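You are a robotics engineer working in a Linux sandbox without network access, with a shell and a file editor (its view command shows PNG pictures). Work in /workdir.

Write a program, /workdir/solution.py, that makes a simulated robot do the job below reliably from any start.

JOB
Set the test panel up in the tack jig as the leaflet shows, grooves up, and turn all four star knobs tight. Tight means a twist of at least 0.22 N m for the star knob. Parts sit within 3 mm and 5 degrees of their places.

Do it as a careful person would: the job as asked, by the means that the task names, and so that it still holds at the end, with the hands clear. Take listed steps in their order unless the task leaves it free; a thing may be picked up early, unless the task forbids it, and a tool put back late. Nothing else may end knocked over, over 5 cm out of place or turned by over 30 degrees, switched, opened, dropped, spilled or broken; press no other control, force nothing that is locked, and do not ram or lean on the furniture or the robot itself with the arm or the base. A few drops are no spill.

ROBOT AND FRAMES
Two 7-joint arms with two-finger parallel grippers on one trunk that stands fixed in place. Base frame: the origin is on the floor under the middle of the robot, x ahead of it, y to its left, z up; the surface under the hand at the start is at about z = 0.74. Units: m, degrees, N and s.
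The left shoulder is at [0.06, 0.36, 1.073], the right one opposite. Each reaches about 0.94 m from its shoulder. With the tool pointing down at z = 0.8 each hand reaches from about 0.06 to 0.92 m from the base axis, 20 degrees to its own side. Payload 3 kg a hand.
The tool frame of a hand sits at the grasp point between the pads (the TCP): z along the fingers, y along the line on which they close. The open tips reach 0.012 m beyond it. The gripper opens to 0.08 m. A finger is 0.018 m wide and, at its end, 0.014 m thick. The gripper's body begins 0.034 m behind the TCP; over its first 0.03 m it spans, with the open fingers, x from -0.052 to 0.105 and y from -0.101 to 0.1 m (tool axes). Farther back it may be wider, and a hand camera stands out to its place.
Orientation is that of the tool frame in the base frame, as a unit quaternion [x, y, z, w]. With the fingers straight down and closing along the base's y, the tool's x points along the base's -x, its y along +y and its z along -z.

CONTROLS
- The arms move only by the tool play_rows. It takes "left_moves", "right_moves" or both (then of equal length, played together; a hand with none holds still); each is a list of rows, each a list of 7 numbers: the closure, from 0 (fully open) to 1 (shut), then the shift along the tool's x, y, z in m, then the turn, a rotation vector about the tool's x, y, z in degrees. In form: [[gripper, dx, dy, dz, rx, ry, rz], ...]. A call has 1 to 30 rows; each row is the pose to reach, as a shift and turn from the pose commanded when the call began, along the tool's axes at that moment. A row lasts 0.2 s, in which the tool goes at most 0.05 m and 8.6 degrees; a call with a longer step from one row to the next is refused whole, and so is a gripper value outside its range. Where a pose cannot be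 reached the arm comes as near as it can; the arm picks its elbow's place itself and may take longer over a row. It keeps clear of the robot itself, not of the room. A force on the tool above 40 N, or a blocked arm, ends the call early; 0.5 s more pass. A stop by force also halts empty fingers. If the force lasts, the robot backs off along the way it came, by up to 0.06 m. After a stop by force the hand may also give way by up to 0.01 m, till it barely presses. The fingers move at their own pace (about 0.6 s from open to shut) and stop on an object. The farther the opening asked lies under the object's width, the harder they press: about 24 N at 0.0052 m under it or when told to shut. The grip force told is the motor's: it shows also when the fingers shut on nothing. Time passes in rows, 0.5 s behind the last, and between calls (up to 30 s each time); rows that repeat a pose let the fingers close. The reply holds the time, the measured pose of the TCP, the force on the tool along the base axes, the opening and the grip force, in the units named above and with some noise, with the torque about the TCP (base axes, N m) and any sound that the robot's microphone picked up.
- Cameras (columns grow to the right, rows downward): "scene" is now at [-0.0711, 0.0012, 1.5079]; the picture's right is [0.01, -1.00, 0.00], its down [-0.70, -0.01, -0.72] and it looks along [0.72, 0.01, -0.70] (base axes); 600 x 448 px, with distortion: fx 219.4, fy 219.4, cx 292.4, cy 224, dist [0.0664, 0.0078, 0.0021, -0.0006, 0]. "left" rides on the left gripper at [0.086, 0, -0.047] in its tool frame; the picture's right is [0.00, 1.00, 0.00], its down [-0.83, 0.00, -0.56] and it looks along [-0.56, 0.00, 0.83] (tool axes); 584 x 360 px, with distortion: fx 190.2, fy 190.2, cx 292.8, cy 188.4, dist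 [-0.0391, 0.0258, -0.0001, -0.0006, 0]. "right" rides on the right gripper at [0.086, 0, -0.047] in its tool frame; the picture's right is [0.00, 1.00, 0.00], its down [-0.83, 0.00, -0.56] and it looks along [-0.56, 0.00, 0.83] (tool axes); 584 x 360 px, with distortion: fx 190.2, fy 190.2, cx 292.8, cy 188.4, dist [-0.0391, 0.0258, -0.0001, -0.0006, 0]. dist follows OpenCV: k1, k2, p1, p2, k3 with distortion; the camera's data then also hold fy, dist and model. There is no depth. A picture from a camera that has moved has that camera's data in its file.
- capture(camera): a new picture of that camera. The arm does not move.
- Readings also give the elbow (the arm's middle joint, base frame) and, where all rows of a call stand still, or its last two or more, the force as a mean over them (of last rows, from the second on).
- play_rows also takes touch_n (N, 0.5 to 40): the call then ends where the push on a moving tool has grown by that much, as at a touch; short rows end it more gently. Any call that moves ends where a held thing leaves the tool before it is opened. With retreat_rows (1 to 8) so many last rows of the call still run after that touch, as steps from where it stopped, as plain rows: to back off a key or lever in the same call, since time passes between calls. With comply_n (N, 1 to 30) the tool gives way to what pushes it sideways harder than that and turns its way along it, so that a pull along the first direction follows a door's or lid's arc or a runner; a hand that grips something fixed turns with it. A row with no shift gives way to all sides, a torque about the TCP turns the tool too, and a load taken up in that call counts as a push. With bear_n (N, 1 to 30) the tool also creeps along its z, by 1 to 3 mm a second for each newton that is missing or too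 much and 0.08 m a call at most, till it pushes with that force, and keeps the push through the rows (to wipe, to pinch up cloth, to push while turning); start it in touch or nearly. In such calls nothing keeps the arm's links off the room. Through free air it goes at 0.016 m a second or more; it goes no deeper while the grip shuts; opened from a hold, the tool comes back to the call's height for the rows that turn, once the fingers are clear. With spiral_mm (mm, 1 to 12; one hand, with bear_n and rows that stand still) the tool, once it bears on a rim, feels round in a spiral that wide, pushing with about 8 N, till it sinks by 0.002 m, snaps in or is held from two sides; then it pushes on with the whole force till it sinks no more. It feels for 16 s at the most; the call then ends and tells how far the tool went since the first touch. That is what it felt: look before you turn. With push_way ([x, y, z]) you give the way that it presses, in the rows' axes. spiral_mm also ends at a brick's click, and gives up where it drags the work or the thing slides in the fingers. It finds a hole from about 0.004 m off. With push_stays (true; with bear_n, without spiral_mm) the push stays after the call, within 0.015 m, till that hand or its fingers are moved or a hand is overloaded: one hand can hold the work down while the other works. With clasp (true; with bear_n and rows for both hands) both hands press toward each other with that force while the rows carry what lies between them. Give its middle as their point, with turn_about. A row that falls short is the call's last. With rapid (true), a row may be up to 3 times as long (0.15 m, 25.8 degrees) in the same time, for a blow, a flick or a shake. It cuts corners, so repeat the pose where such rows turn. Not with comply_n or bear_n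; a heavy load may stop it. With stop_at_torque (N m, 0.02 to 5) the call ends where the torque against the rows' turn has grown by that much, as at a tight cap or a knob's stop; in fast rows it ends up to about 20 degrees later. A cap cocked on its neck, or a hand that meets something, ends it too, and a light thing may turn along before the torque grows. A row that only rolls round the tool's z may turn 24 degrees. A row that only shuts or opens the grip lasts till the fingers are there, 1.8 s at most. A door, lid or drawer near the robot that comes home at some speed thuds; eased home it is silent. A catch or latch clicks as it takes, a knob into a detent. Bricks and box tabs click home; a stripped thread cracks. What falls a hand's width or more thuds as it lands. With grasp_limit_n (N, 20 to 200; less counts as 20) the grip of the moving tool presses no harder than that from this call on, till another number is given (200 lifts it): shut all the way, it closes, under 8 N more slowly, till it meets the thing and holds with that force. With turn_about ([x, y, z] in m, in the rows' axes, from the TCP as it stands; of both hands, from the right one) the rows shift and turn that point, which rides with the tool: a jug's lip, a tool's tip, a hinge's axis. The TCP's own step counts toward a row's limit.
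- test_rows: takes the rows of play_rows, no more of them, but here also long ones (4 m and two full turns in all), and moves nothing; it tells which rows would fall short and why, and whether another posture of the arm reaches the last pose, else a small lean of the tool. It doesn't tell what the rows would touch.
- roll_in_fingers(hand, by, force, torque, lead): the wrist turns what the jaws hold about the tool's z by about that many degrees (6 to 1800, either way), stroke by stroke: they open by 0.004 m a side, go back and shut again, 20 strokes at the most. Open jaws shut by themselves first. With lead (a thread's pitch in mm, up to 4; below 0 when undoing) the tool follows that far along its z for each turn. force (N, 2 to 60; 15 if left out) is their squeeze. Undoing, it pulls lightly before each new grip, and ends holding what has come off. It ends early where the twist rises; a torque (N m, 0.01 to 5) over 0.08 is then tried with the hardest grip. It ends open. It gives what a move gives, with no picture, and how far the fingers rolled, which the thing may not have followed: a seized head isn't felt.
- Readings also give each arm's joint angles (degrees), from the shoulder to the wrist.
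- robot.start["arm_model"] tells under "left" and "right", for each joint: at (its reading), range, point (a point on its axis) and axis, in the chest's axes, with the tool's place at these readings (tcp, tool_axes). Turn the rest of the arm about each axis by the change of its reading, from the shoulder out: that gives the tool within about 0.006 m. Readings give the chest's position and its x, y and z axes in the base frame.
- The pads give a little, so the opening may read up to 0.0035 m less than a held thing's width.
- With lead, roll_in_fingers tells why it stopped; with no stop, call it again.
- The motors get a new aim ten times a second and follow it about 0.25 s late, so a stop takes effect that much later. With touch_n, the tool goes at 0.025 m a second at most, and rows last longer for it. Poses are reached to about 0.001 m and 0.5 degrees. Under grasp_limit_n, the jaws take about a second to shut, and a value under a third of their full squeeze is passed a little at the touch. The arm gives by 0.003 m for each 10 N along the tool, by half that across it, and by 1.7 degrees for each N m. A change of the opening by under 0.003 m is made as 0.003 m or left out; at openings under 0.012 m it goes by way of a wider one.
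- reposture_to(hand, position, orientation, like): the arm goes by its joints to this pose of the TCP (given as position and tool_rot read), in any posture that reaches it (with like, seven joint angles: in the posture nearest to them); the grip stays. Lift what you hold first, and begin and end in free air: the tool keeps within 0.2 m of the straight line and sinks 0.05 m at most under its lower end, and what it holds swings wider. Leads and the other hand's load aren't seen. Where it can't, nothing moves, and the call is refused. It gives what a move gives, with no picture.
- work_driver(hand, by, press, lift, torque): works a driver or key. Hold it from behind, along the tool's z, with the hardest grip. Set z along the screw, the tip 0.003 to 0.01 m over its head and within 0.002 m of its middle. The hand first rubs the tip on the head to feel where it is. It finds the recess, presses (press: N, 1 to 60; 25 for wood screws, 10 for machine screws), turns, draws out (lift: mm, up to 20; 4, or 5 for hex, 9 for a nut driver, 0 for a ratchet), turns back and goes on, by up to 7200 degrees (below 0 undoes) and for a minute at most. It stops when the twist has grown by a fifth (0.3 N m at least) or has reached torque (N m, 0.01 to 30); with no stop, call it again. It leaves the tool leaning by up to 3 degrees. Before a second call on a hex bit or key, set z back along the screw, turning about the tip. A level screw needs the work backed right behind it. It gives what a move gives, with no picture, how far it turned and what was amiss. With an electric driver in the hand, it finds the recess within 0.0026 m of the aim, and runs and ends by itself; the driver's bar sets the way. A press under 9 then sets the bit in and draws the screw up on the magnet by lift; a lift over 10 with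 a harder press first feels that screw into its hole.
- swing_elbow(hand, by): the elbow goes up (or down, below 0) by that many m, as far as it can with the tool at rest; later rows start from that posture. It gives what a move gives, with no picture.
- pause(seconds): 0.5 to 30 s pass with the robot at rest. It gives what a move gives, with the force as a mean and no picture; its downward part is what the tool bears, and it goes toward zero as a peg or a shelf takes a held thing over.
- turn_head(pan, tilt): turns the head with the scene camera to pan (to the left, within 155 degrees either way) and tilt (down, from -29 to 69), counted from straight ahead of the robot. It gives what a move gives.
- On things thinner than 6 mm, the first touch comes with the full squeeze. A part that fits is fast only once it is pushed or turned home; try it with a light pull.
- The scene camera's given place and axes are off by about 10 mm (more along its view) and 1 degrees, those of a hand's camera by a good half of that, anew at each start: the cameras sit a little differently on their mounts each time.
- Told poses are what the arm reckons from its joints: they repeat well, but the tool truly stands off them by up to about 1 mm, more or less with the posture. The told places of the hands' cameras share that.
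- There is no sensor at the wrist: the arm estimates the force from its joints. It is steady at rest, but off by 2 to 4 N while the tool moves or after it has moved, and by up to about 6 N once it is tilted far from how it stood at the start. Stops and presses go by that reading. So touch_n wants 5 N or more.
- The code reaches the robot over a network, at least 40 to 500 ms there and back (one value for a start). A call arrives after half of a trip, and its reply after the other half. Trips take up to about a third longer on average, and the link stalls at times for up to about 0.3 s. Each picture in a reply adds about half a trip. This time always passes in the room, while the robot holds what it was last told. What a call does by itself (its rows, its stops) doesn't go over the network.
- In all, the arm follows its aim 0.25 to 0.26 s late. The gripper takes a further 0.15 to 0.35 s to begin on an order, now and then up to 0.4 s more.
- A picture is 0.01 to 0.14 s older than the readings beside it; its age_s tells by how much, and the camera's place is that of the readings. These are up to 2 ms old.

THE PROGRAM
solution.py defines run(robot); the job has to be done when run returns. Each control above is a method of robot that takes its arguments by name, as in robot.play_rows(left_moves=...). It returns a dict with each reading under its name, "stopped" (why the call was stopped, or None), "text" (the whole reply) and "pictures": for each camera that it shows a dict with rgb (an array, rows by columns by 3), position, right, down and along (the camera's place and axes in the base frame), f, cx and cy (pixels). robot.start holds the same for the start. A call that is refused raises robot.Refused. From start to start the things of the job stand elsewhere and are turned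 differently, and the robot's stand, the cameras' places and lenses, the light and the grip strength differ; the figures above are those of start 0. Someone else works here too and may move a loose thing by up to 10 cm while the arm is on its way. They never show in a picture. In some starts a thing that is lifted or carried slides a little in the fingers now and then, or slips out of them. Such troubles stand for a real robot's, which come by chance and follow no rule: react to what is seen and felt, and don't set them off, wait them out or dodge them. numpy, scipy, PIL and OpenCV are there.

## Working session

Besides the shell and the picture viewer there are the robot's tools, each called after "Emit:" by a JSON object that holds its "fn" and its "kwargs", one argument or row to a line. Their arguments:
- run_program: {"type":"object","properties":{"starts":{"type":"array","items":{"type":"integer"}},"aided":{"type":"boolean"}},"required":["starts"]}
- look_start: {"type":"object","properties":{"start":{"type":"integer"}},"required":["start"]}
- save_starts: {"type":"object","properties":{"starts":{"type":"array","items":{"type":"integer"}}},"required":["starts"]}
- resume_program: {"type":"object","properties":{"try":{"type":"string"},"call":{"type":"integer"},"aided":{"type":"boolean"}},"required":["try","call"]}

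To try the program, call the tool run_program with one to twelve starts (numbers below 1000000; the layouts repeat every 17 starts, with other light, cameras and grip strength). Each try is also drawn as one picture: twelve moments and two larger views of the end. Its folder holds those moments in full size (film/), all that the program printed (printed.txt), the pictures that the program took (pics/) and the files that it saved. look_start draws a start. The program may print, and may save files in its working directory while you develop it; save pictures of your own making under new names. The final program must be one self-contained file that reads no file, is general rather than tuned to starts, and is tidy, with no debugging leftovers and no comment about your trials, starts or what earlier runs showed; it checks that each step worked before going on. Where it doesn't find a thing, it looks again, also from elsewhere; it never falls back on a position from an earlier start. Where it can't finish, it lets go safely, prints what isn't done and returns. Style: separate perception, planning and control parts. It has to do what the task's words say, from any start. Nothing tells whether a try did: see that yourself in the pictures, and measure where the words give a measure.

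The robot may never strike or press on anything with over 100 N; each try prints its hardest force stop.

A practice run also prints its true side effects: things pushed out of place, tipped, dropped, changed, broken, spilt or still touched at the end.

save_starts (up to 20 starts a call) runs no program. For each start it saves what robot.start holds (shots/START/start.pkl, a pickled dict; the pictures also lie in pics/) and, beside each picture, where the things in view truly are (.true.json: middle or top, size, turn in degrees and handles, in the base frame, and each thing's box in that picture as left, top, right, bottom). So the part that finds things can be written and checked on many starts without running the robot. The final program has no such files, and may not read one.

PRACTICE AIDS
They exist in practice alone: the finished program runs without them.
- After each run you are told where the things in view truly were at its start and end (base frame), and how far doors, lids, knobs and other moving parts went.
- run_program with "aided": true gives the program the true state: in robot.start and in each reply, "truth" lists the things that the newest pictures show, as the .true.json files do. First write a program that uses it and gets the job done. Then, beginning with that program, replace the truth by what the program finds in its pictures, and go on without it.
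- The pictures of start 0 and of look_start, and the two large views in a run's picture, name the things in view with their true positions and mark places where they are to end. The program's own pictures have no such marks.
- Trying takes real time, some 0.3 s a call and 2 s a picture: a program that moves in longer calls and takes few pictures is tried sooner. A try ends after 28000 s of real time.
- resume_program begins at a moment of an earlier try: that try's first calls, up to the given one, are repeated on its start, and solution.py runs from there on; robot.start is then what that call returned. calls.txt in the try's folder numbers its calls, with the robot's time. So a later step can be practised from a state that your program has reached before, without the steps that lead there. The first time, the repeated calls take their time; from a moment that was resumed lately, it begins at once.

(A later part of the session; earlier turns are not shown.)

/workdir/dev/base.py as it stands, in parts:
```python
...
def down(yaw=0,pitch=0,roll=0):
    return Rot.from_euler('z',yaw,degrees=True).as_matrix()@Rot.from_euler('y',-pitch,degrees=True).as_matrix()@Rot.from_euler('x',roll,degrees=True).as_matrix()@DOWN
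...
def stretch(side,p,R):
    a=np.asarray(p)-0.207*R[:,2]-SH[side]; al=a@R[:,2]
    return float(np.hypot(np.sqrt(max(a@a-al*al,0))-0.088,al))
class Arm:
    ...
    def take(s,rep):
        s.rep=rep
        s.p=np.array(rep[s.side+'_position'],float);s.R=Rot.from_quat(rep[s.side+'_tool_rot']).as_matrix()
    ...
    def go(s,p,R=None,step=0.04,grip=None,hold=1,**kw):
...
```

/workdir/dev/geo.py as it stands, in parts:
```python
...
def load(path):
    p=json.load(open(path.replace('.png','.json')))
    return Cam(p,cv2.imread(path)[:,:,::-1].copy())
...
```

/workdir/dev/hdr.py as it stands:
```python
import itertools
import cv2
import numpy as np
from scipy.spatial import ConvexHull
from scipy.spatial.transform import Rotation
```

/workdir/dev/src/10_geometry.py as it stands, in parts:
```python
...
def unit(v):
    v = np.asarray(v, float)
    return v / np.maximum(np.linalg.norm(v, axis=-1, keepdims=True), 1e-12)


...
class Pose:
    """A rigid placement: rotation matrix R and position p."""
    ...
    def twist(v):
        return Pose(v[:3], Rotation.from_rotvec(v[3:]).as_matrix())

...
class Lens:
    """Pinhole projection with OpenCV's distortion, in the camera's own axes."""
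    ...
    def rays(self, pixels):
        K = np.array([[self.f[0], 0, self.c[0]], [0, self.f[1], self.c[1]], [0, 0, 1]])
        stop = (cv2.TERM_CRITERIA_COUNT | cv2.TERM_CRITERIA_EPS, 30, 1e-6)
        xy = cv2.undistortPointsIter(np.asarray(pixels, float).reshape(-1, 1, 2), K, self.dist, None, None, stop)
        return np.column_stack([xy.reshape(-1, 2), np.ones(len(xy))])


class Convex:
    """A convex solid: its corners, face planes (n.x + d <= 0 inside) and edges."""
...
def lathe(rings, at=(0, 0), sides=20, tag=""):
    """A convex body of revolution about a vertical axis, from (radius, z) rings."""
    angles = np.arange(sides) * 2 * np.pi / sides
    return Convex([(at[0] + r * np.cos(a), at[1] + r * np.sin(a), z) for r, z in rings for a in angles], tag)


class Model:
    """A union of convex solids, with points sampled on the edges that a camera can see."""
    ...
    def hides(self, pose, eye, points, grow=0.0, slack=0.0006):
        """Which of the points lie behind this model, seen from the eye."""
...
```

```bash
cd /workdir/dev; cat > src/30_edges.py <<'E'
# ======================================================================
# Perception: pictures and edge fitting
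# ======================================================================

class HandCamera:
    """A hand's camera: where it is said to sit on the tool, and where it is found to sit."""

    def __init__(self, told):
        self.told = told
        self.error = np.zeros(6)

    @property
    def mount(self):
        return self.told @ Pose.twist(self.error)


def camera_pose(picture):
    u, _, vt = np.linalg.svd(np.array([picture["right"], picture["down"], picture["along"]], float).T)
    return Pose(picture["position"], u @ vt)


class View:
    """One picture with its camera; hand pictures also know the tool's pose and opening."""

    def __init__(self, picture, camera=None, opening=0.08):
        self.lens = Lens(picture)
        self.told = camera_pose(picture)
        self.camera = camera
        self.opening = opening
        self.rgb = np.asarray(picture["rgb"])[..., :3]
        self.smooth = cv2.GaussianBlur(self.rgb.astype(np.float32), (0, 0), 0.6)
        self.tool = self.told @ camera.told.inv() if camera else None
        self.blockers = [(gripper_model(round(opening, 3)), self.tool)] if camera else []

    @property
    def pose(self):
        return self.told @ Pose.twist(self.camera.error) if self.camera else self.told

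    def project(self, points, pose=None):
        pose = pose or self.pose
        return self.lens.project((points - pose.p) @ pose.R)

    def ground(self, pixels, z):
        """The points at height z that these pixels show."""
        pose = self.pose
        ways = self.lens.rays(pixels) @ pose.R.T
        return pose.p + ways * ((z - pose.p[2]) / np.minimum(ways[:, 2:], -1e-3))

    def frames(self, points, margin=3):
        """Which points fall inside the picture."""
        pose = self.pose
        q = (points - pose.p) @ pose.R
        uv = self.lens.project(q)
        h, w = self.rgb.shape[:2]
        return ((q[..., 2] > 0.02) & (uv[..., 0] > margin) & (uv[..., 0] < w - 1 - margin)
                & (uv[..., 1] > margin) & (uv[..., 1] < h - 1 - margin))

    def shows(self, points, others=(), grow=0.002):
        """Which points are in the picture and behind neither the gripper nor the other (model, pose) pairs."""
        seen = self.frames(points)
        eye = self.pose.p
        for (model, pose), margin in [(b, grow) for b in self.blockers] + [(o, 0.0) for o in others]:
            index = np.flatnonzero(seen)
            seen[index[model.hides(pose, eye, points[index], margin)]] = False
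        return seen

    def sample(self, pixels, image=None):
        image = self.smooth if image is None else image
        shape = pixels.shape[:-1]
        flat = pixels.reshape(-1, 2).astype(np.float32)
        padded = np.zeros((-(-len(flat) // 256) * 256 + 256, 2), np.float32)
        padded[:len(flat)] = flat
        values = cv2.remap(image, padded.reshape(-1, 256, 2), None, cv2.INTER_LINEAR, borderMode=cv2.BORDER_REPLICATE)
        return values.reshape(-1, *image.shape[2:])[:len(flat)].reshape(*shape, *image.shape[2:])


class EdgeSet:
    """The visible edge points of a posed model in one view, and the picture edges found next to them."""

    STEP = 0.5

    def __init__(self, view, model, pose, others=(), choose=None, grow=0.002):
        self.view, self.model = view, model
        points = pose(model.points)
        to_eye = unit(view.pose.p - points)
        facing_upper = ((model.upper @ pose.R.T) * to_eye).sum(1)
        facing_lower = ((model.lower @ pose.R.T) * to_eye).sum(1)
        outline = facing_upper * facing_lower < 0
        usable = outline | (model.sharp & (np.maximum(facing_upper, facing_lower) > 0))
        if choose is not None:
            usable &= choose(model, facing_upper, facing_lower)
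        index = np.flatnonzero(usable)
        index = index[view.shows(points[index], [(model, pose), *others], grow)]
        pixels = view.project(points[index])
        along = view.project(points[index] + 0.001 * model.tangents[index] @ pose.R.T) - pixels
        long_enough = np.linalg.norm(along, axis=1) > 0.15
        self.index, self.pixels, self.along = index[long_enough], pixels[long_enough], unit(along[long_enough])
        self.outline = outline[self.index]
        self.local = model.points[self.index]
        self.normal = self.along[:, ::-1] * (1, -1)
        front = np.where((facing_upper > 0)[:, None], model.upper, model.lower)[self.index]
        back = np.where((facing_upper > 0)[:, None], model.lower, model.upper)[self.index]
        outward = unit(back - front * (back * front).sum(1, keepdims=True)) @ pose.R.T
        away = view.project(points[self.index] + 0.001 * outward) - self.pixels
        self.normal *= np.where((away * self.normal).sum(1) < 0, -1, 1)[:, None]

    def profiles(self, reach, image=None):
        """Picture values across each edge point, from inside the face outward."""
        offsets = np.arange(-reach - 1, reach + 1.01, self.STEP)
        spots = (self.pixels[:, None, None] + offsets[None, :, None, None] * self.normal[:, None, None]
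                 + np.array([-1.0, 0.0, 1.0])[None, None, :, None] * self.along[:, None, None])
        return offsets, self.view.sample(spots, image).mean(2)

    def search(self, reach, polarity=None, floor=3.0):
        """Find the edge near each point. Polarity is +1 for a face brighter than its outside, -1 for darker."""
        offsets, values = self.profiles(reach)
        change = values[:, 2:] - values[:, :-2]
        offsets = offsets[1:-1]
        grey = change.mean(2)
        strength = np.sqrt(grey ** 2 + 4 * ((change - grey[..., None]) ** 2).mean(2))
        if polarity is not None:
            sign = polarity[self.index][:, None]
            strength = np.where(sign == 0, strength, np.maximum(-sign * grey, 0))
        inner = strength[:, 1:-1]
        peak = (inner >= strength[:, :-2]) & (inner > strength[:, 2:])
        merit = np.where(peak, np.sqrt(inner), 0) * np.exp(-0.5 * (offsets[1:-1] / (0.7 * reach)) ** 2)
        best = merit.argmax(1) + 1
        rows = np.arange(len(best))
        a, b, c = strength[rows, best - 1], strength[rows, best], strength[rows, best + 1]
        fraction = np.clip(0.5 * (a - c) / np.minimum(a - 2 * b + c, -1e-6), -0.5, 0.5)
        self.offset = offsets[best] + fraction * self.STEP
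        self.found = self.pixels + self.offset[:, None] * self.normal
        self.weight = np.where(merit.max(1, initial=0) > 0, np.clip((b - floor) / (3 * floor), 0, 1), 0)
        return self

    def misfit(self, pose, camera=None):
        """Pixels from the model's edges at this pose to the edges that were found."""
        return ((self.view.project(pose(self.local), camera) - self.found) * self.normal).sum(1)

    def matched(self, within=1.0):
        return (np.abs(self.offset) < within) & (self.weight > 0.1)


def robust_fit(misfit, weight, start, spread, scale, rounds=3):
    """Gauss-Newton with Cauchy weights; the parameters are drawn toward zero with the given spreads."""
    x = np.array(start, float)
    for _ in range(rounds):
        r = misfit(x)
        J = np.column_stack([(misfit(x + step) - r) / 1e-5 for step in np.eye(len(x)) * 1e-5])
        w = weight / (1 + (r / scale) ** 2) / max(scale, 1.0) ** 2
        prior = 1 / np.asarray(spread, float) ** 2
        information = J.T @ (J * w[:, None]) + np.diag(prior)
        x -= np.linalg.solve(information, J.T @ (w * r) + prior * x)
    return x, information
E
cat > src/20_models.py <<'E'
from functools import lru_cache
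@lru_cache(maxsize=None)
def gripper_model(opening):
    """The hand in its tool frame."""
    h = opening / 2
    solids = [Convex([(s * x, t * 0.103, z) for s in (-1, 1) for t in (-1, 1)
                      for x, z in ((0.021, -0.034), (0.030, -0.100))], "body"),
              box((-0.053, -0.028), (-0.016, 0.016), (-0.080, -0.044), "box")]
    for s in (-1, 1):
        solids.append(box((-0.009, 0.009), (s * h, s * (h + 0.015)), (-0.007, 0.012), "pad"))
        solids.append(Convex([(x, s * (h + y), z) for x in (-0.0105, 0.0105)
                              for y, z in ((0.005, -0.005), (0.015, -0.005), (0.027, -0.022), (0.027, -0.034), (0.008, -0.034))], "finger"))
    return Model(solids, spacing=0.004)
E
cat > lib.py <<'E'
import glob,pickle,json,os
_here=os.path.dirname(os.path.abspath(__file__))
exec(open(_here+'/hdr.py').read())
for _f in sorted(glob.glob(_here+'/src/*.py')): exec(compile(open(_f).read(),_f,'exec'))
TOLD=Pose((0.0857,0,-0.0471),np.array([[0,-0.8264,-0.5631],[1,0,0],[0,-0.5631,0.8264]]))
_u,_s,_v=np.linalg.svd(TOLD.R);TOLD.R=_u@_v
def draw(view,sets=(),scale=3,crop=None,gain=1.3,flip=True,pts=()):
    im=cv2.resize(np.clip(view.rgb*gain,0,255).astype(np.uint8),None,fx=scale,fy=scale,interpolation=cv2.INTER_CUBIC)
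    f=lambda p:tuple(np.round((p+0.5)*scale-0.5).astype(int))
    for e in sets:
        for k,p in enumerate(e.pixels):
            ok=hasattr(e,'offset') and e.weight[k]>0.1 and abs(e.offset[k])<1
            cv2.circle(im,f(p),1,(0,255,0) if ok else (255,0,0),-1)
    for p in pts: cv2.circle(im,f(p),1,(0,255,255),-1)
    if crop is not None:
        x0,y0,x1,y1=[int(c*scale) for c in crop]; im=im[max(y0,0):y1,max(x0,0):x1]
    return np.ascontiguousarray(im[::-1,::-1] if flip else im)
def save(ims,cols=2,name='m'):
    h=max(i.shape[0] for i in ims);w=max(i.shape[1] for i in ims)
    ims=[cv2.copyMakeBorder(i,0,h-i.shape[0],0,w-i.shape[1],0) for i in ims]
    while len(ims)%cols: ims.append(0*ims[0])
    cv2.imwrite(f'/workdir/v/{name}.png',np.vstack([np.hstack(ims[i:i+cols]) for i in range(0,len(ims),cols)])[:,:,::-1])
E
cat > fitjig.py <<'E'
from lib import *
log=pickle.load(open('../runs/004_start0/log.pkl','rb'))
cams={s:HandCamera(TOLD) for s in('left','right')}
views=[View(c['pictures'][s],cams[s]) for s,r,c in log if s in cams]
jv=views[:15]+views[23:32]
D=dict(hx=.107,hy=.135,rx0=.055,rx1=.068,ry=.07,rh=.015,lh=.004,e0=.110,e1=.115,i0=.076,i1=.081,ox0=.0355,ox1=.040,gx0=.0365,gx1=.040,ix0=.0135,ix1=.017,gy=.05,cx=.008,px=.083,py=.048,pr=.008,sx=.061,sy=.099,sr=.004,sh=.075)
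def jig(D,sp=0.003):
    g=type('o',(),D); S=[box((-g.hx,g.hx),(-g.hy,g.hy),(-.018,0),'plate')]; H=[]
    for a in(-1,1):
        S.append(box((a*g.rx0,a*g.rx1),(-g.ry,g.ry),(0,g.rh),'rail'))
        S.append(box((-g.ox1,g.ox1),(a*g.e0,a*g.e1),(0,g.lh),'frame'))
        S.append(box((-g.ox1,g.ox1),(a*g.i0,a*g.i1),(0,g.lh),'frame'))
        S.append(box((-g.cx,g.cx),(a*g.i1,a*g.e0),(0,g.lh),'frame'))
        for b in(-1,1):
            S.append(box((b*g.ox0,b*g.ox1),(a*g.i1,a*g.e0),(0,g.lh),'frame'))
            S.append(box((b*g.gx0,b*g.gx1),(a*g.gy,a*g.i0),(0,g.lh),'frame'))
            S.append(box((b*g.ix0,b*g.ix1),(a*g.gy,a*g.i0),(0,g.lh),'frame'))
            S.append(lathe([(g.sr,0),(g.sr,g.sh)],(b*g.sx,a*g.sy),12,'stud'))
            H.append((b*g.px,a*g.py,0,g.pr,1))
    return Model(S,H,sp)
def choose(m,fu,fl):
    top=m.upper[:,2]>0.99
    return top&((m.tags=='frame')|(m.tags=='rail')|(m.tags=='hole')|((m.tags=='plate')&(fl<0)))
def pol(m): return np.where(m.tags=='plate',0,1)
if __name__=='__main__':
  M=jig(D); J0=Pose.flat(0.755,0.05,0.755,0); x=np.zeros(18)
  keys=[k for k in D if k[0]!='s']
  for it,reach in enumerate([9,9,7,5,4,3,3,2.5,2.5,2,2,2]):
    Jp=J0@Pose.twist(x[:6])
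    sets=[EdgeSet(v,M,Jp,choose=choose).search(reach,pol(M)) for v in jv]
    free=it>=4
    # dependence of samples on dims
    dP=[]
    if free:
        from scipy.spatial import cKDTree
        for k in keys:
            D2=dict(D);D2[k]+=2e-5; M2=jig(D2); d,i=cKDTree(np.c_[M2.points,M2.upper*1e-3]).query(np.c_[M.points,M.upper*1e-3]); dp=(M2.points[i]-M.points)/2e-5; dp[d>1e-4]=0; dP.append(dp)
        dP=np.array(dP)
    def mis(z):
        P=J0@Pose.twist(z[:6]); out=[]
        dp=np.tensordot(z[18:],dP,1) if free else 0*M.points
        for e in sets:
            err=z[6:12] if e.view.camera is cams['left'] else z[12:18]
            out.append(((e.view.project(P(e.local+dp[e.index]),e.view.told@Pose.twist(err))-e.found)*e.normal).sum(1))
        return np.concatenate(out)
    w=np.concatenate([e.weight for e in sets])
    z0=np.r_[x,np.zeros(len(keys))] if free else x
    z,inf=robust_fit(mis,w,z0,np.r_[[.05]*3,1e-5,1e-5,.1,([.01]*3+[.02]*3)*2,[.01]*(len(z0)-18)],max(reach/4,.5))
    x=z[:18];cams['left'].error=x[6:12];cams['right'].error=x[12:18]
    r=mis(z); print(it,len(r),np.median(abs(r[w>.1])).round(3),(J0@Pose.twist(x[:6])).p.round(4))
    if free:
        for k,d in zip(keys,z[18:]): D[k]+=d
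        M=jig(D)
  print({k:round(v*1000,2) for k,v in D.items()}); print(x[6:12].round(4),x[12:].round(4),Jp.yaw)
  print([float(np.median(abs(e.offset[e.weight>.1])).round(2)) for e in sets])
  pickle.dump((D,x,J0@Pose.twist(x[:6])),open('jig0.pkl','wb'))
  save([draw(e.view,[e],1.7) for e in [sets[1],sets[6],sets[16],sets[19]]])
E
time python3 fitjig.py
```

```text
0 21463 0.687 [0.7548 0.0495 0.7614]
1 21331 0.634 [0.7547 0.0494 0.7615]
2 21335 0.612 [0.7547 0.0494 0.7615]
3 21335 0.602 [0.7547 0.0494 0.7615]
4 21335 0.202 [0.7553 0.0495 0.7606]
5 21707 0.194 [0.7553 0.0495 0.7606]
6 21704 0.192 [0.7553 0.0495 0.7606]
7 21705 0.192 [0.7553 0.0495 0.7606]
8 21704 0.192 [0.7553 0.0495 0.7606]
9 21704 0.191 [0.7553 0.0495 0.7606]
10 21704 0.19 [0.7553 0.0495 0.7606]
11 21704 0.191 [0.7553 0.0495 0.7606]
{'hx': np.float64(109.51), 'hy': np.float64(139.39), 'rx0': np.float64(57.88), 'rx1': np.float64(69.9), 'ry': np.float64(74.75), 'rh': np.float64(14.5), 'lh': np.float64(4.69), 'e0': np.float64(110.96), 'e1': np.float64(115.98), 'i0': np.float64(75.27), 'i1': np.float64(80.13), 'ox0': np.float64(35.28), 'ox1': np.float64(40.48), 'gx0': np.float64(36.27), 'gx1': np.float64(40.49), 'ix0': np.float64(13.35), 'ix1': np.float64(17.57), 'gy': np.float64(49.88), 'cx': np.float64(8.59), 'px': np.float64(84.1), 'py': np.float64(49.82), 'pr': np.float64(8.03), 'sx': 61.0, 'sy': 99.0, 'sr': 4.0, 'sh': 75.0}
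[-0.0007  0.0032 -0.0113  0.0005 -0.0029  0.003 ] [ 0.0012 -0.0027 -0.0057 -0.0084  0.0047 -0.0019] 0.016061498454876356
[0.14, 0.2, 0.16, 0.22, 0.16, 0.15, 0.19, 0.17, 0.24, 0.12, 0.15, 0.74, 0.15, 0.34, 0.09, 0.35, 0.29, 0.18, 0.21, 0.18, 0.18, 0.17, 0.16, 0.23]
real	0m32.563s
user	0m30.495s
sys	0m0.653s
```

View /workdir/v/m.png

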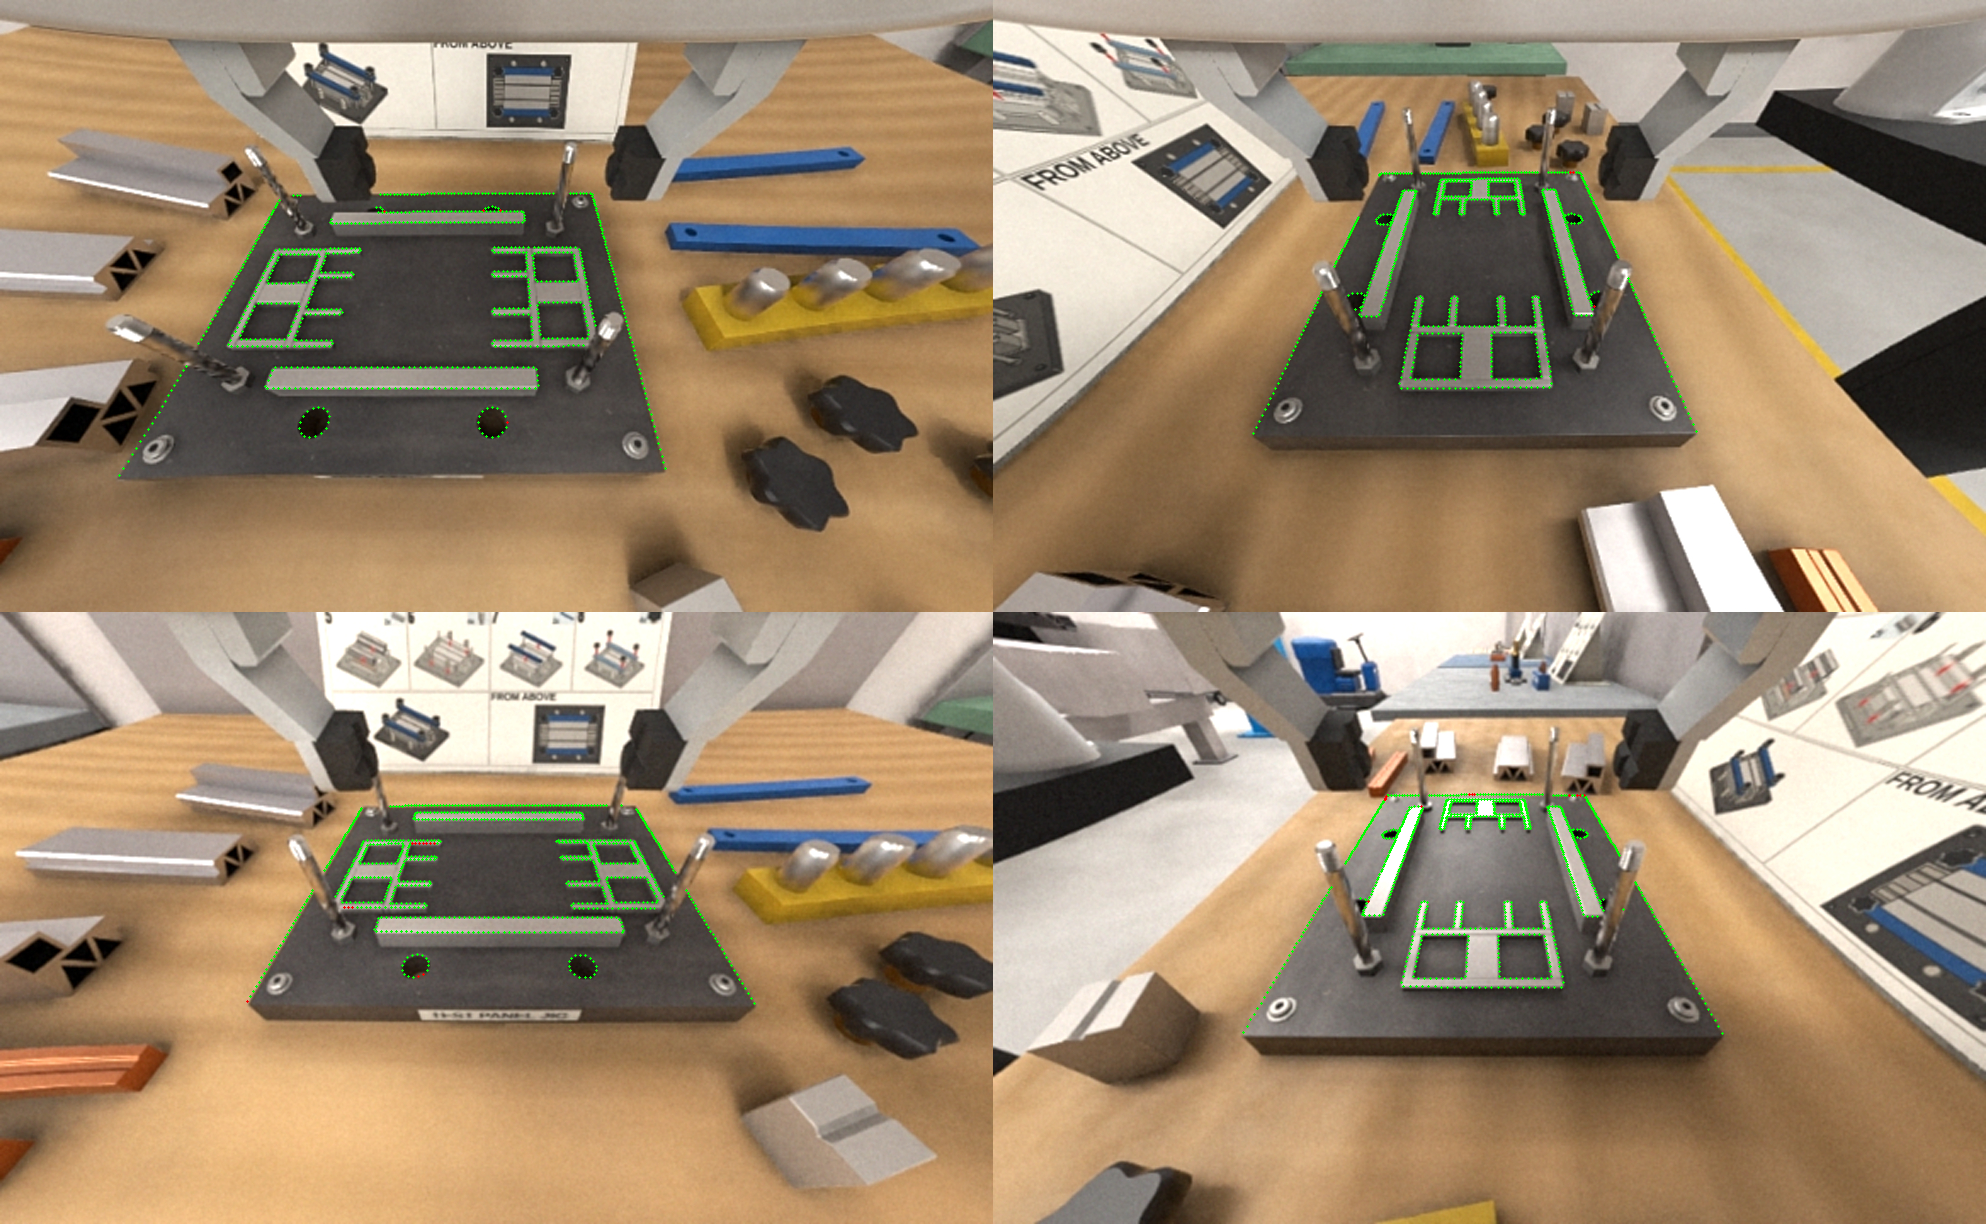

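```bash
cd /workdir/dev; cat > cal0.py <<'E'
from lib import *
log=pickle.load(open('/workdir/runs/004_start0/log.pkl','rb'))
D,x,J=pickle.load(open('/workdir/dev/jig0.pkl','rb'))
cams={s:HandCamera(TOLD) for s in('left','right')}
cams['left'].error=x[6:12];cams['right'].error=x[12:18]
views=[View(c['pictures'][s],cams[s]) for s,r,c in log if s in cams]
def old(n,run='003'):
    p=json.load(open(f'/workdir/runs/{run}_start0/pics/{n}.json')); p['rgb']=cv2.imread(f'/workdir/runs/{run}_start0/pics/{n}.png')[:,:,::-1].copy()
    return View(p,cams[n.split('_')[1]])
def section(v,o,ex,ez,xr,zr,res=0.0001,gain=1.5):
    xs=np.arange(xr[0],xr[1],res);zs=np.arange(zr[1],zr[0],-res)
    P=np.array(o)+xs[None,:,None]*np.array(ex)+zs[:,None,None]*np.array(ez)
    uv=v.project(P).astype(np.float32)
    im=np.clip(cv2.remap(v.rgb,uv[...,0],uv[...,1],cv2.INTER_CUBIC)*gain,0,255).astype(np.uint8)
    for a in range(-300,300,5):
        c=int(round((a/1000-xr[0])/res)); r=int(round((zr[1]-a/1000)/res))
        for b in range(-300,300,5):
            cv2.circle(im,(c,int(round((zr[1]-b/1000)/res))),1,(0,255,255),-1)
        if a%10==0:
            cv2.putText(im,str(a),(c-10,12),0,0.45,(255,255,0),1);cv2.putText(im,str(a),(0,r+4),0,0.45,(255,255,0),1)
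    return im
def facing(v,o):
    d=np.array(o)-v.pose.p; d[2]=0; return np.cross(unit(d),UP)
E
python3 - <<'E'
from cal0 import *
ims=[]
def end(v,c,yaw,hl,sgn):
    P=Pose.flat(c[0],c[1],0.74,yaw+90); return section(v,P((0,sgn*hl,0)),P.R[:,0],UP,(-.032,.032),(-.004,.046))
ims.append(end(views[16],(0.797,0.366),-94,.08,-1))
ims.append(end(old('054_left'),(0.893,0.319),-104,.08,-1))
ims.append(end(views[15],(0.677,0.298),96,.08,1))
ims.append(end(old('058_left'),(0.618,0.307),-91,.075,-1))
ims.append(end(views[36],(0.563,-0.179),-92,.015,1))
for v,o in [(views[32],(0.75,-0.221,0.74)),(views[38],(0.75,-0.221,0.74))][:1]+[(old('083_right'),(0.642,-0.153,0.74))]:
    ims.append(section(v,o,facing(v,o),UP,(-.032,.032),(0.01,.06) if o[0]>.7 else (-.01,.04)))
for v,o in [(views[3],J((.062,-.1,0))),(views[27],J((.062,.1,0)))][:1]+[(old('073_left'),J((.062,.1,0)))]:
    ims.append(section(v,o,facing(v,o),UP,(-.032,.032),(0.035,.085)))
save(ims,3)
E
```

```text
(no output)
```

View /workdir/v/m.png

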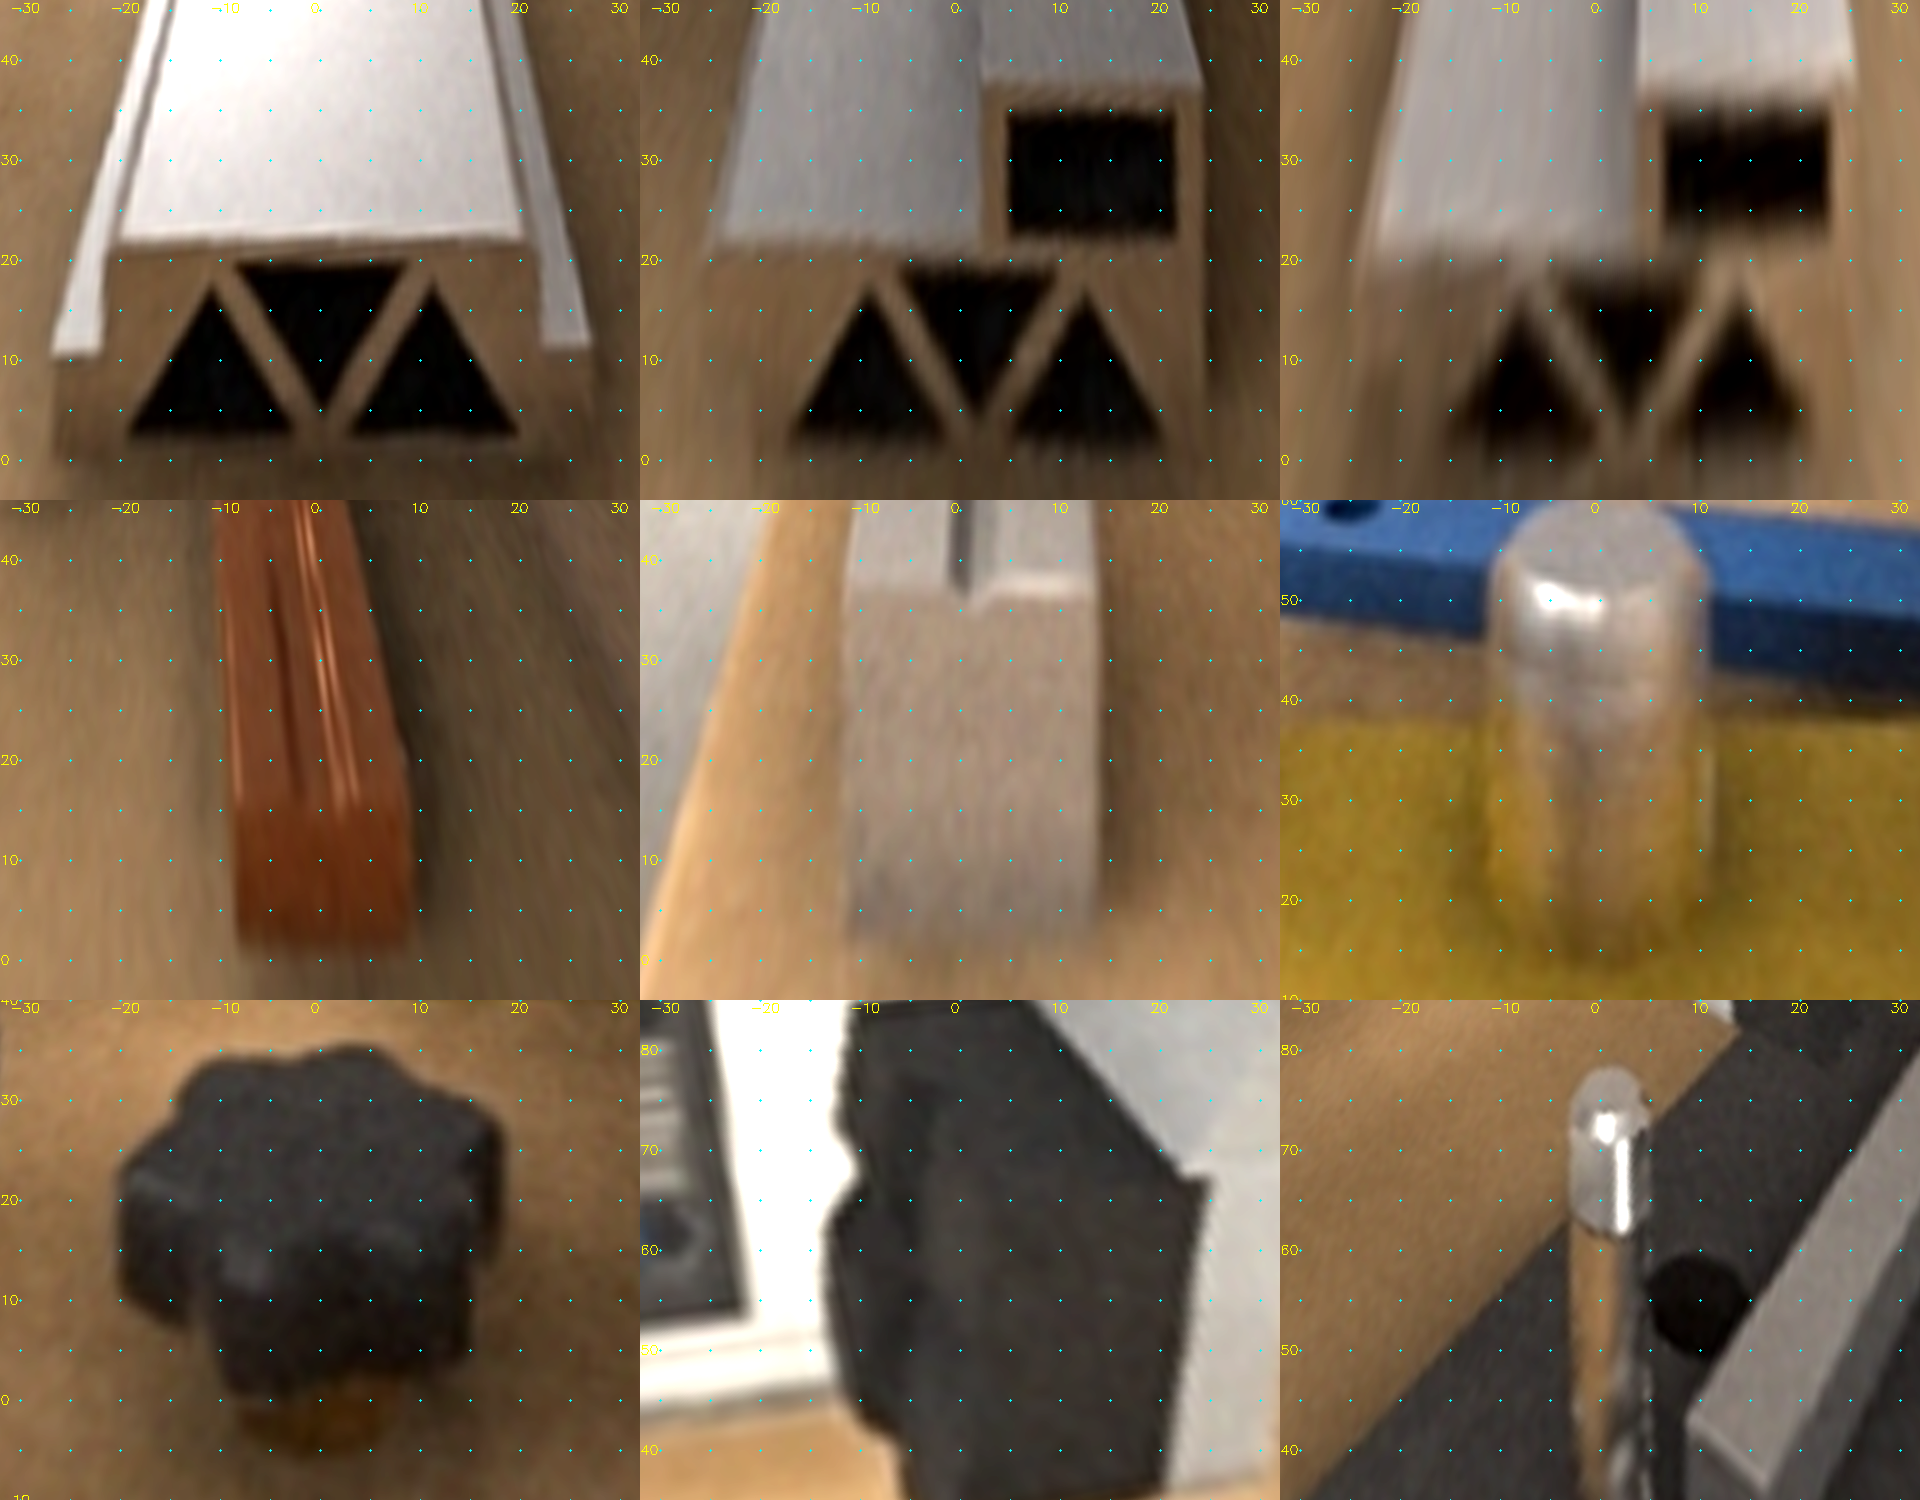

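```bash
cd /workdir/dev; python3 - <<'E'
from cal0 import *
ims=[]
X=np.array([1.,0,0]);Y=np.array([0,1.,0])
ims.append(section(old('086_right'),(0.642,-0.153,0.766),-Y,X,(-.032,.032),(-.025,.025)))
P=Pose.flat(0.82,-0.27,0.752,-93+90)
ims.append(section(views[34],P((0,.1,0)),-P.R[:,1],P.R[:,0],(-.032,.032),(-.025,.025)))
ims.append(section(views[33],(0.75,-0.221,0.795),-Y,X,(-.032,.032),(-.025,.025)))
P=Pose.flat(0.754,-0.247,0.76,8)
ims.append(section(views[33],P((0,.08,0)),-P.R[:,1],P.R[:,0],(-.032,.032),(-.025,.025)))
ims.append(section(views[32],P((-.018,.08,-.02)),-P.R[:,1],UP,(-.032,.032),(-.01,.04)))
v=old('031_left');ims.append(section(v,J((-.062,.1,0.075)),-Y,X,(-.032,.032),(-.025,.025)))
save(ims,3)
# stud tips by triangulation of overlay
tips=[J((a*.062,b*.1,.075)) for a in(-1,1) for b in(-1,1)]
ims=[]
for v in [views[1],views[5],views[12],views[27]]:
    for t in tips:
        ims.append(section(v,t,-Y,X,(-.012,.012),(-.012,.012),res=0.0001))
save(ims,8,'m1')
E
```

```text
(no output)
```

View /workdir/v/m.png

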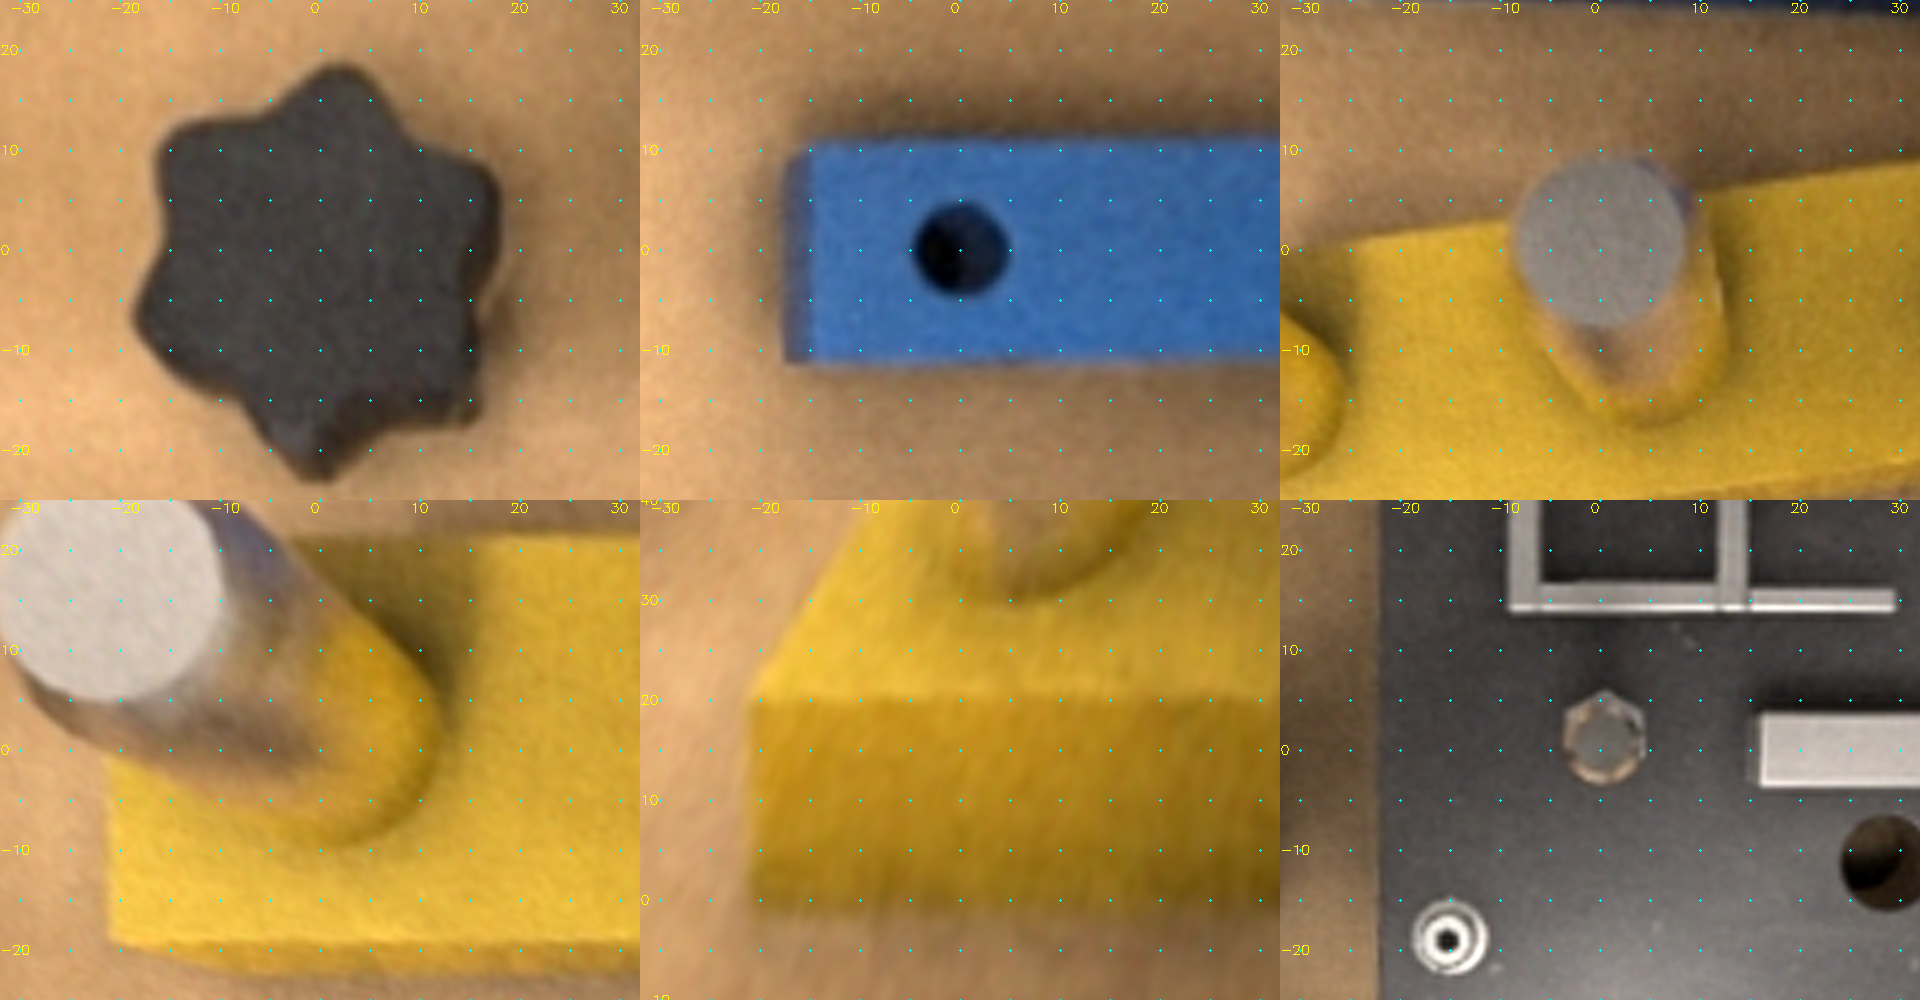

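View /workdir/v/m1.png

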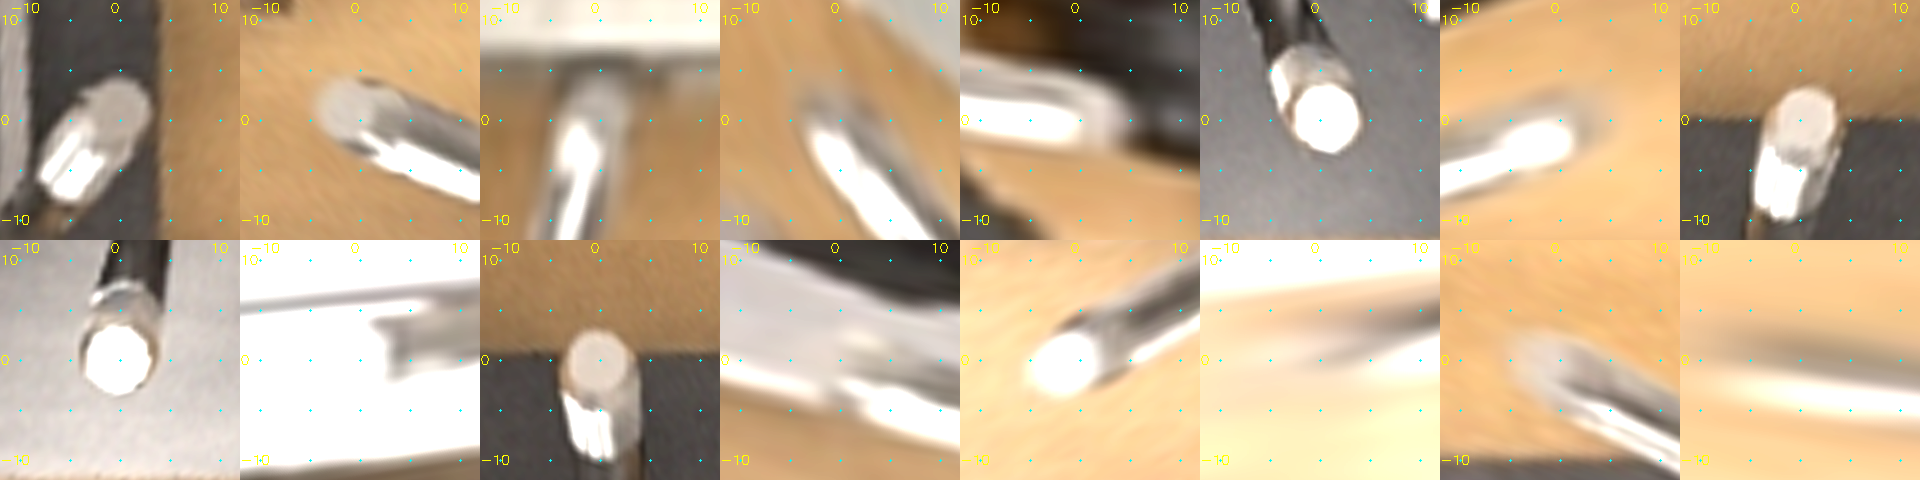

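```bash
cd /workdir
cat dev/base.py > solution.py; cat >> solution.py <<'E'
def run(robot):
    L=Arm(robot,'left')
    out=open('exp.txt','w')
    def pr(*a): print(*a,file=out)
    for P,Rm in [(np.array([0.73,0.05,0.90]),down(-90,0)),(np.array([0.8165,0.05,0.88]),down(90,0)),]:
        if P[0]>.8: L.go([0.73,0.05,0.90],down(0,0)); Rm=Rot.from_euler('x',-25,degrees=True).as_matrix()@Rm
        L.go(P,Rm); pr('stretch',stretch('left',P,Rm),L.rep['left_joint angles'])
        def rep(tag):
            pr(tag,((L.p-P)*1000).round(1),Rot.from_matrix(L.R@Rm.T).as_rotvec(degrees=True).round(2),L.rep['left_force'],L.rep['left_torque'],L.rep['time_s'])
        rep('arrive')
        for k in range(4):
            L.take(robot.pause(seconds=0.5)); rep('pause')
        def rel(d,n=1,hold=0,**kw):
            d=Rm.T@np.array(d)/1000
            L.take(robot.play_rows(left_moves=[[0,*map(float,d*min(k+1,n)/n),0,0,0] for k in range(n+hold)],**kw))
        for k in range(2): rel([0,0,0]); rep('zero')
        for d in [[.3,0,0]]*4+[[-.3,0,0]]*4+[[0,.3,0]]*3+[[0,-.3,0]]*3:
            rel(d); rep(str(d))
        for k in range(2):
            rel([0,0,-10],4,1); rep('down'); rel([0,0,10],4,1); rep('up')
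        rel([0,0,-10],1,0,touch_n=6); rep('down touch'); rel([0,0,10],1,0,touch_n=6); rep('up touch')
        for k in range(3):
            L.take(robot.play_rows(left_moves=[[0,0,0,0,0,0,0.2]])); rep('yaw .2')
    out.close()
E
```

```text
(no output)
```

Emit:
{"fn": "run_program", "kwargs": {
  "starts": [0],
  "aided": true
}}

```text
start 0: the program ran to its end; ended at 65 s after 61 calls; force stops 0; side effects: none; picture: runs/005_start0/film.png
truly, at the start (base frame, m): stop pin middle [0.743, -0.17, 0.77], turned -82.0 degrees; stop pin middle [0.75, -0.221, 0.77], turned -82.0 degrees; stop pin middle [0.758, -0.273, 0.77], turned -82.0 degrees; stop pin middle [0.765, -0.324, 0.77], turned -82.0 degrees; backing bar middle [0.571, 0.332, 0.747], turned -81.0 degrees; sill plank middle [0.893, 0.319, 0.759], turned -104.0 degrees; clamp bar middle [0.82, -0.27, 0.746], turned -93.0 degrees; backing bar middle [0.618, 0.307, 0.747], turned -91.0 degrees; sill plank middle [0.677, 0.298, 0.759], turned 96.0 degrees; clamp bar middle [0.927, -0.268, 0.746], turned -84.0 degrees; middle plank middle [0.797, 0.366, 0.751], turned -94.0 degrees; run-off tab middle [0.591, -0.084, 0.758], turned -72.0 degrees; run-off tab middle [0.563, -0.179, 0.758], turned -92.0 degrees; run-off tab middle [0.587, -0.27, 0.758], turned -86.0 degrees; run-off tab middle [0.621, -0.331, 0.758], turned -94.0 degrees; star knob middle [0.642, -0.153, 0.753], turned -8.0 degrees
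truly, at the end (base frame, m): stop pin middle [0.743, -0.17, 0.77], turned -82.0 degrees; stop pin middle [0.75, -0.221, 0.77], turned -82.0 degrees; stop pin middle [0.758, -0.273, 0.77], turned -82.0 degrees; stop pin middle [0.765, -0.324, 0.77], turned -82.0 degrees; backing bar middle [0.571, 0.332, 0.747], turned -81.0 degrees; sill plank middle [0.893, 0.319, 0.759], turned -104.0 degrees; clamp bar middle [0.82, -0.27, 0.746], turned -93.0 degrees; backing bar middle [0.618, 0.307, 0.747], turned -91.0 degrees; sill plank middle [0.677, 0.298, 0.759], turned 96.0 degrees; clamp bar middle [0.927, -0.268, 0.746], turned -84.0 degrees; middle plank middle [0.797, 0.366, 0.751], turned -94.0 degrees; run-off tab middle [0.591, -0.084, 0.758], turned -72.0 degrees; run-off tab middle [0.563, -0.179, 0.758], turned -92.0 degrees; run-off tab middle [0.587, -0.27, 0.758], turned -86.0 degrees; run-off tab middle [0.621, -0.331, 0.758], turned -94.0 degrees; star knob middle [0.642, -0.153, 0.753], turned -8.0 degrees
```

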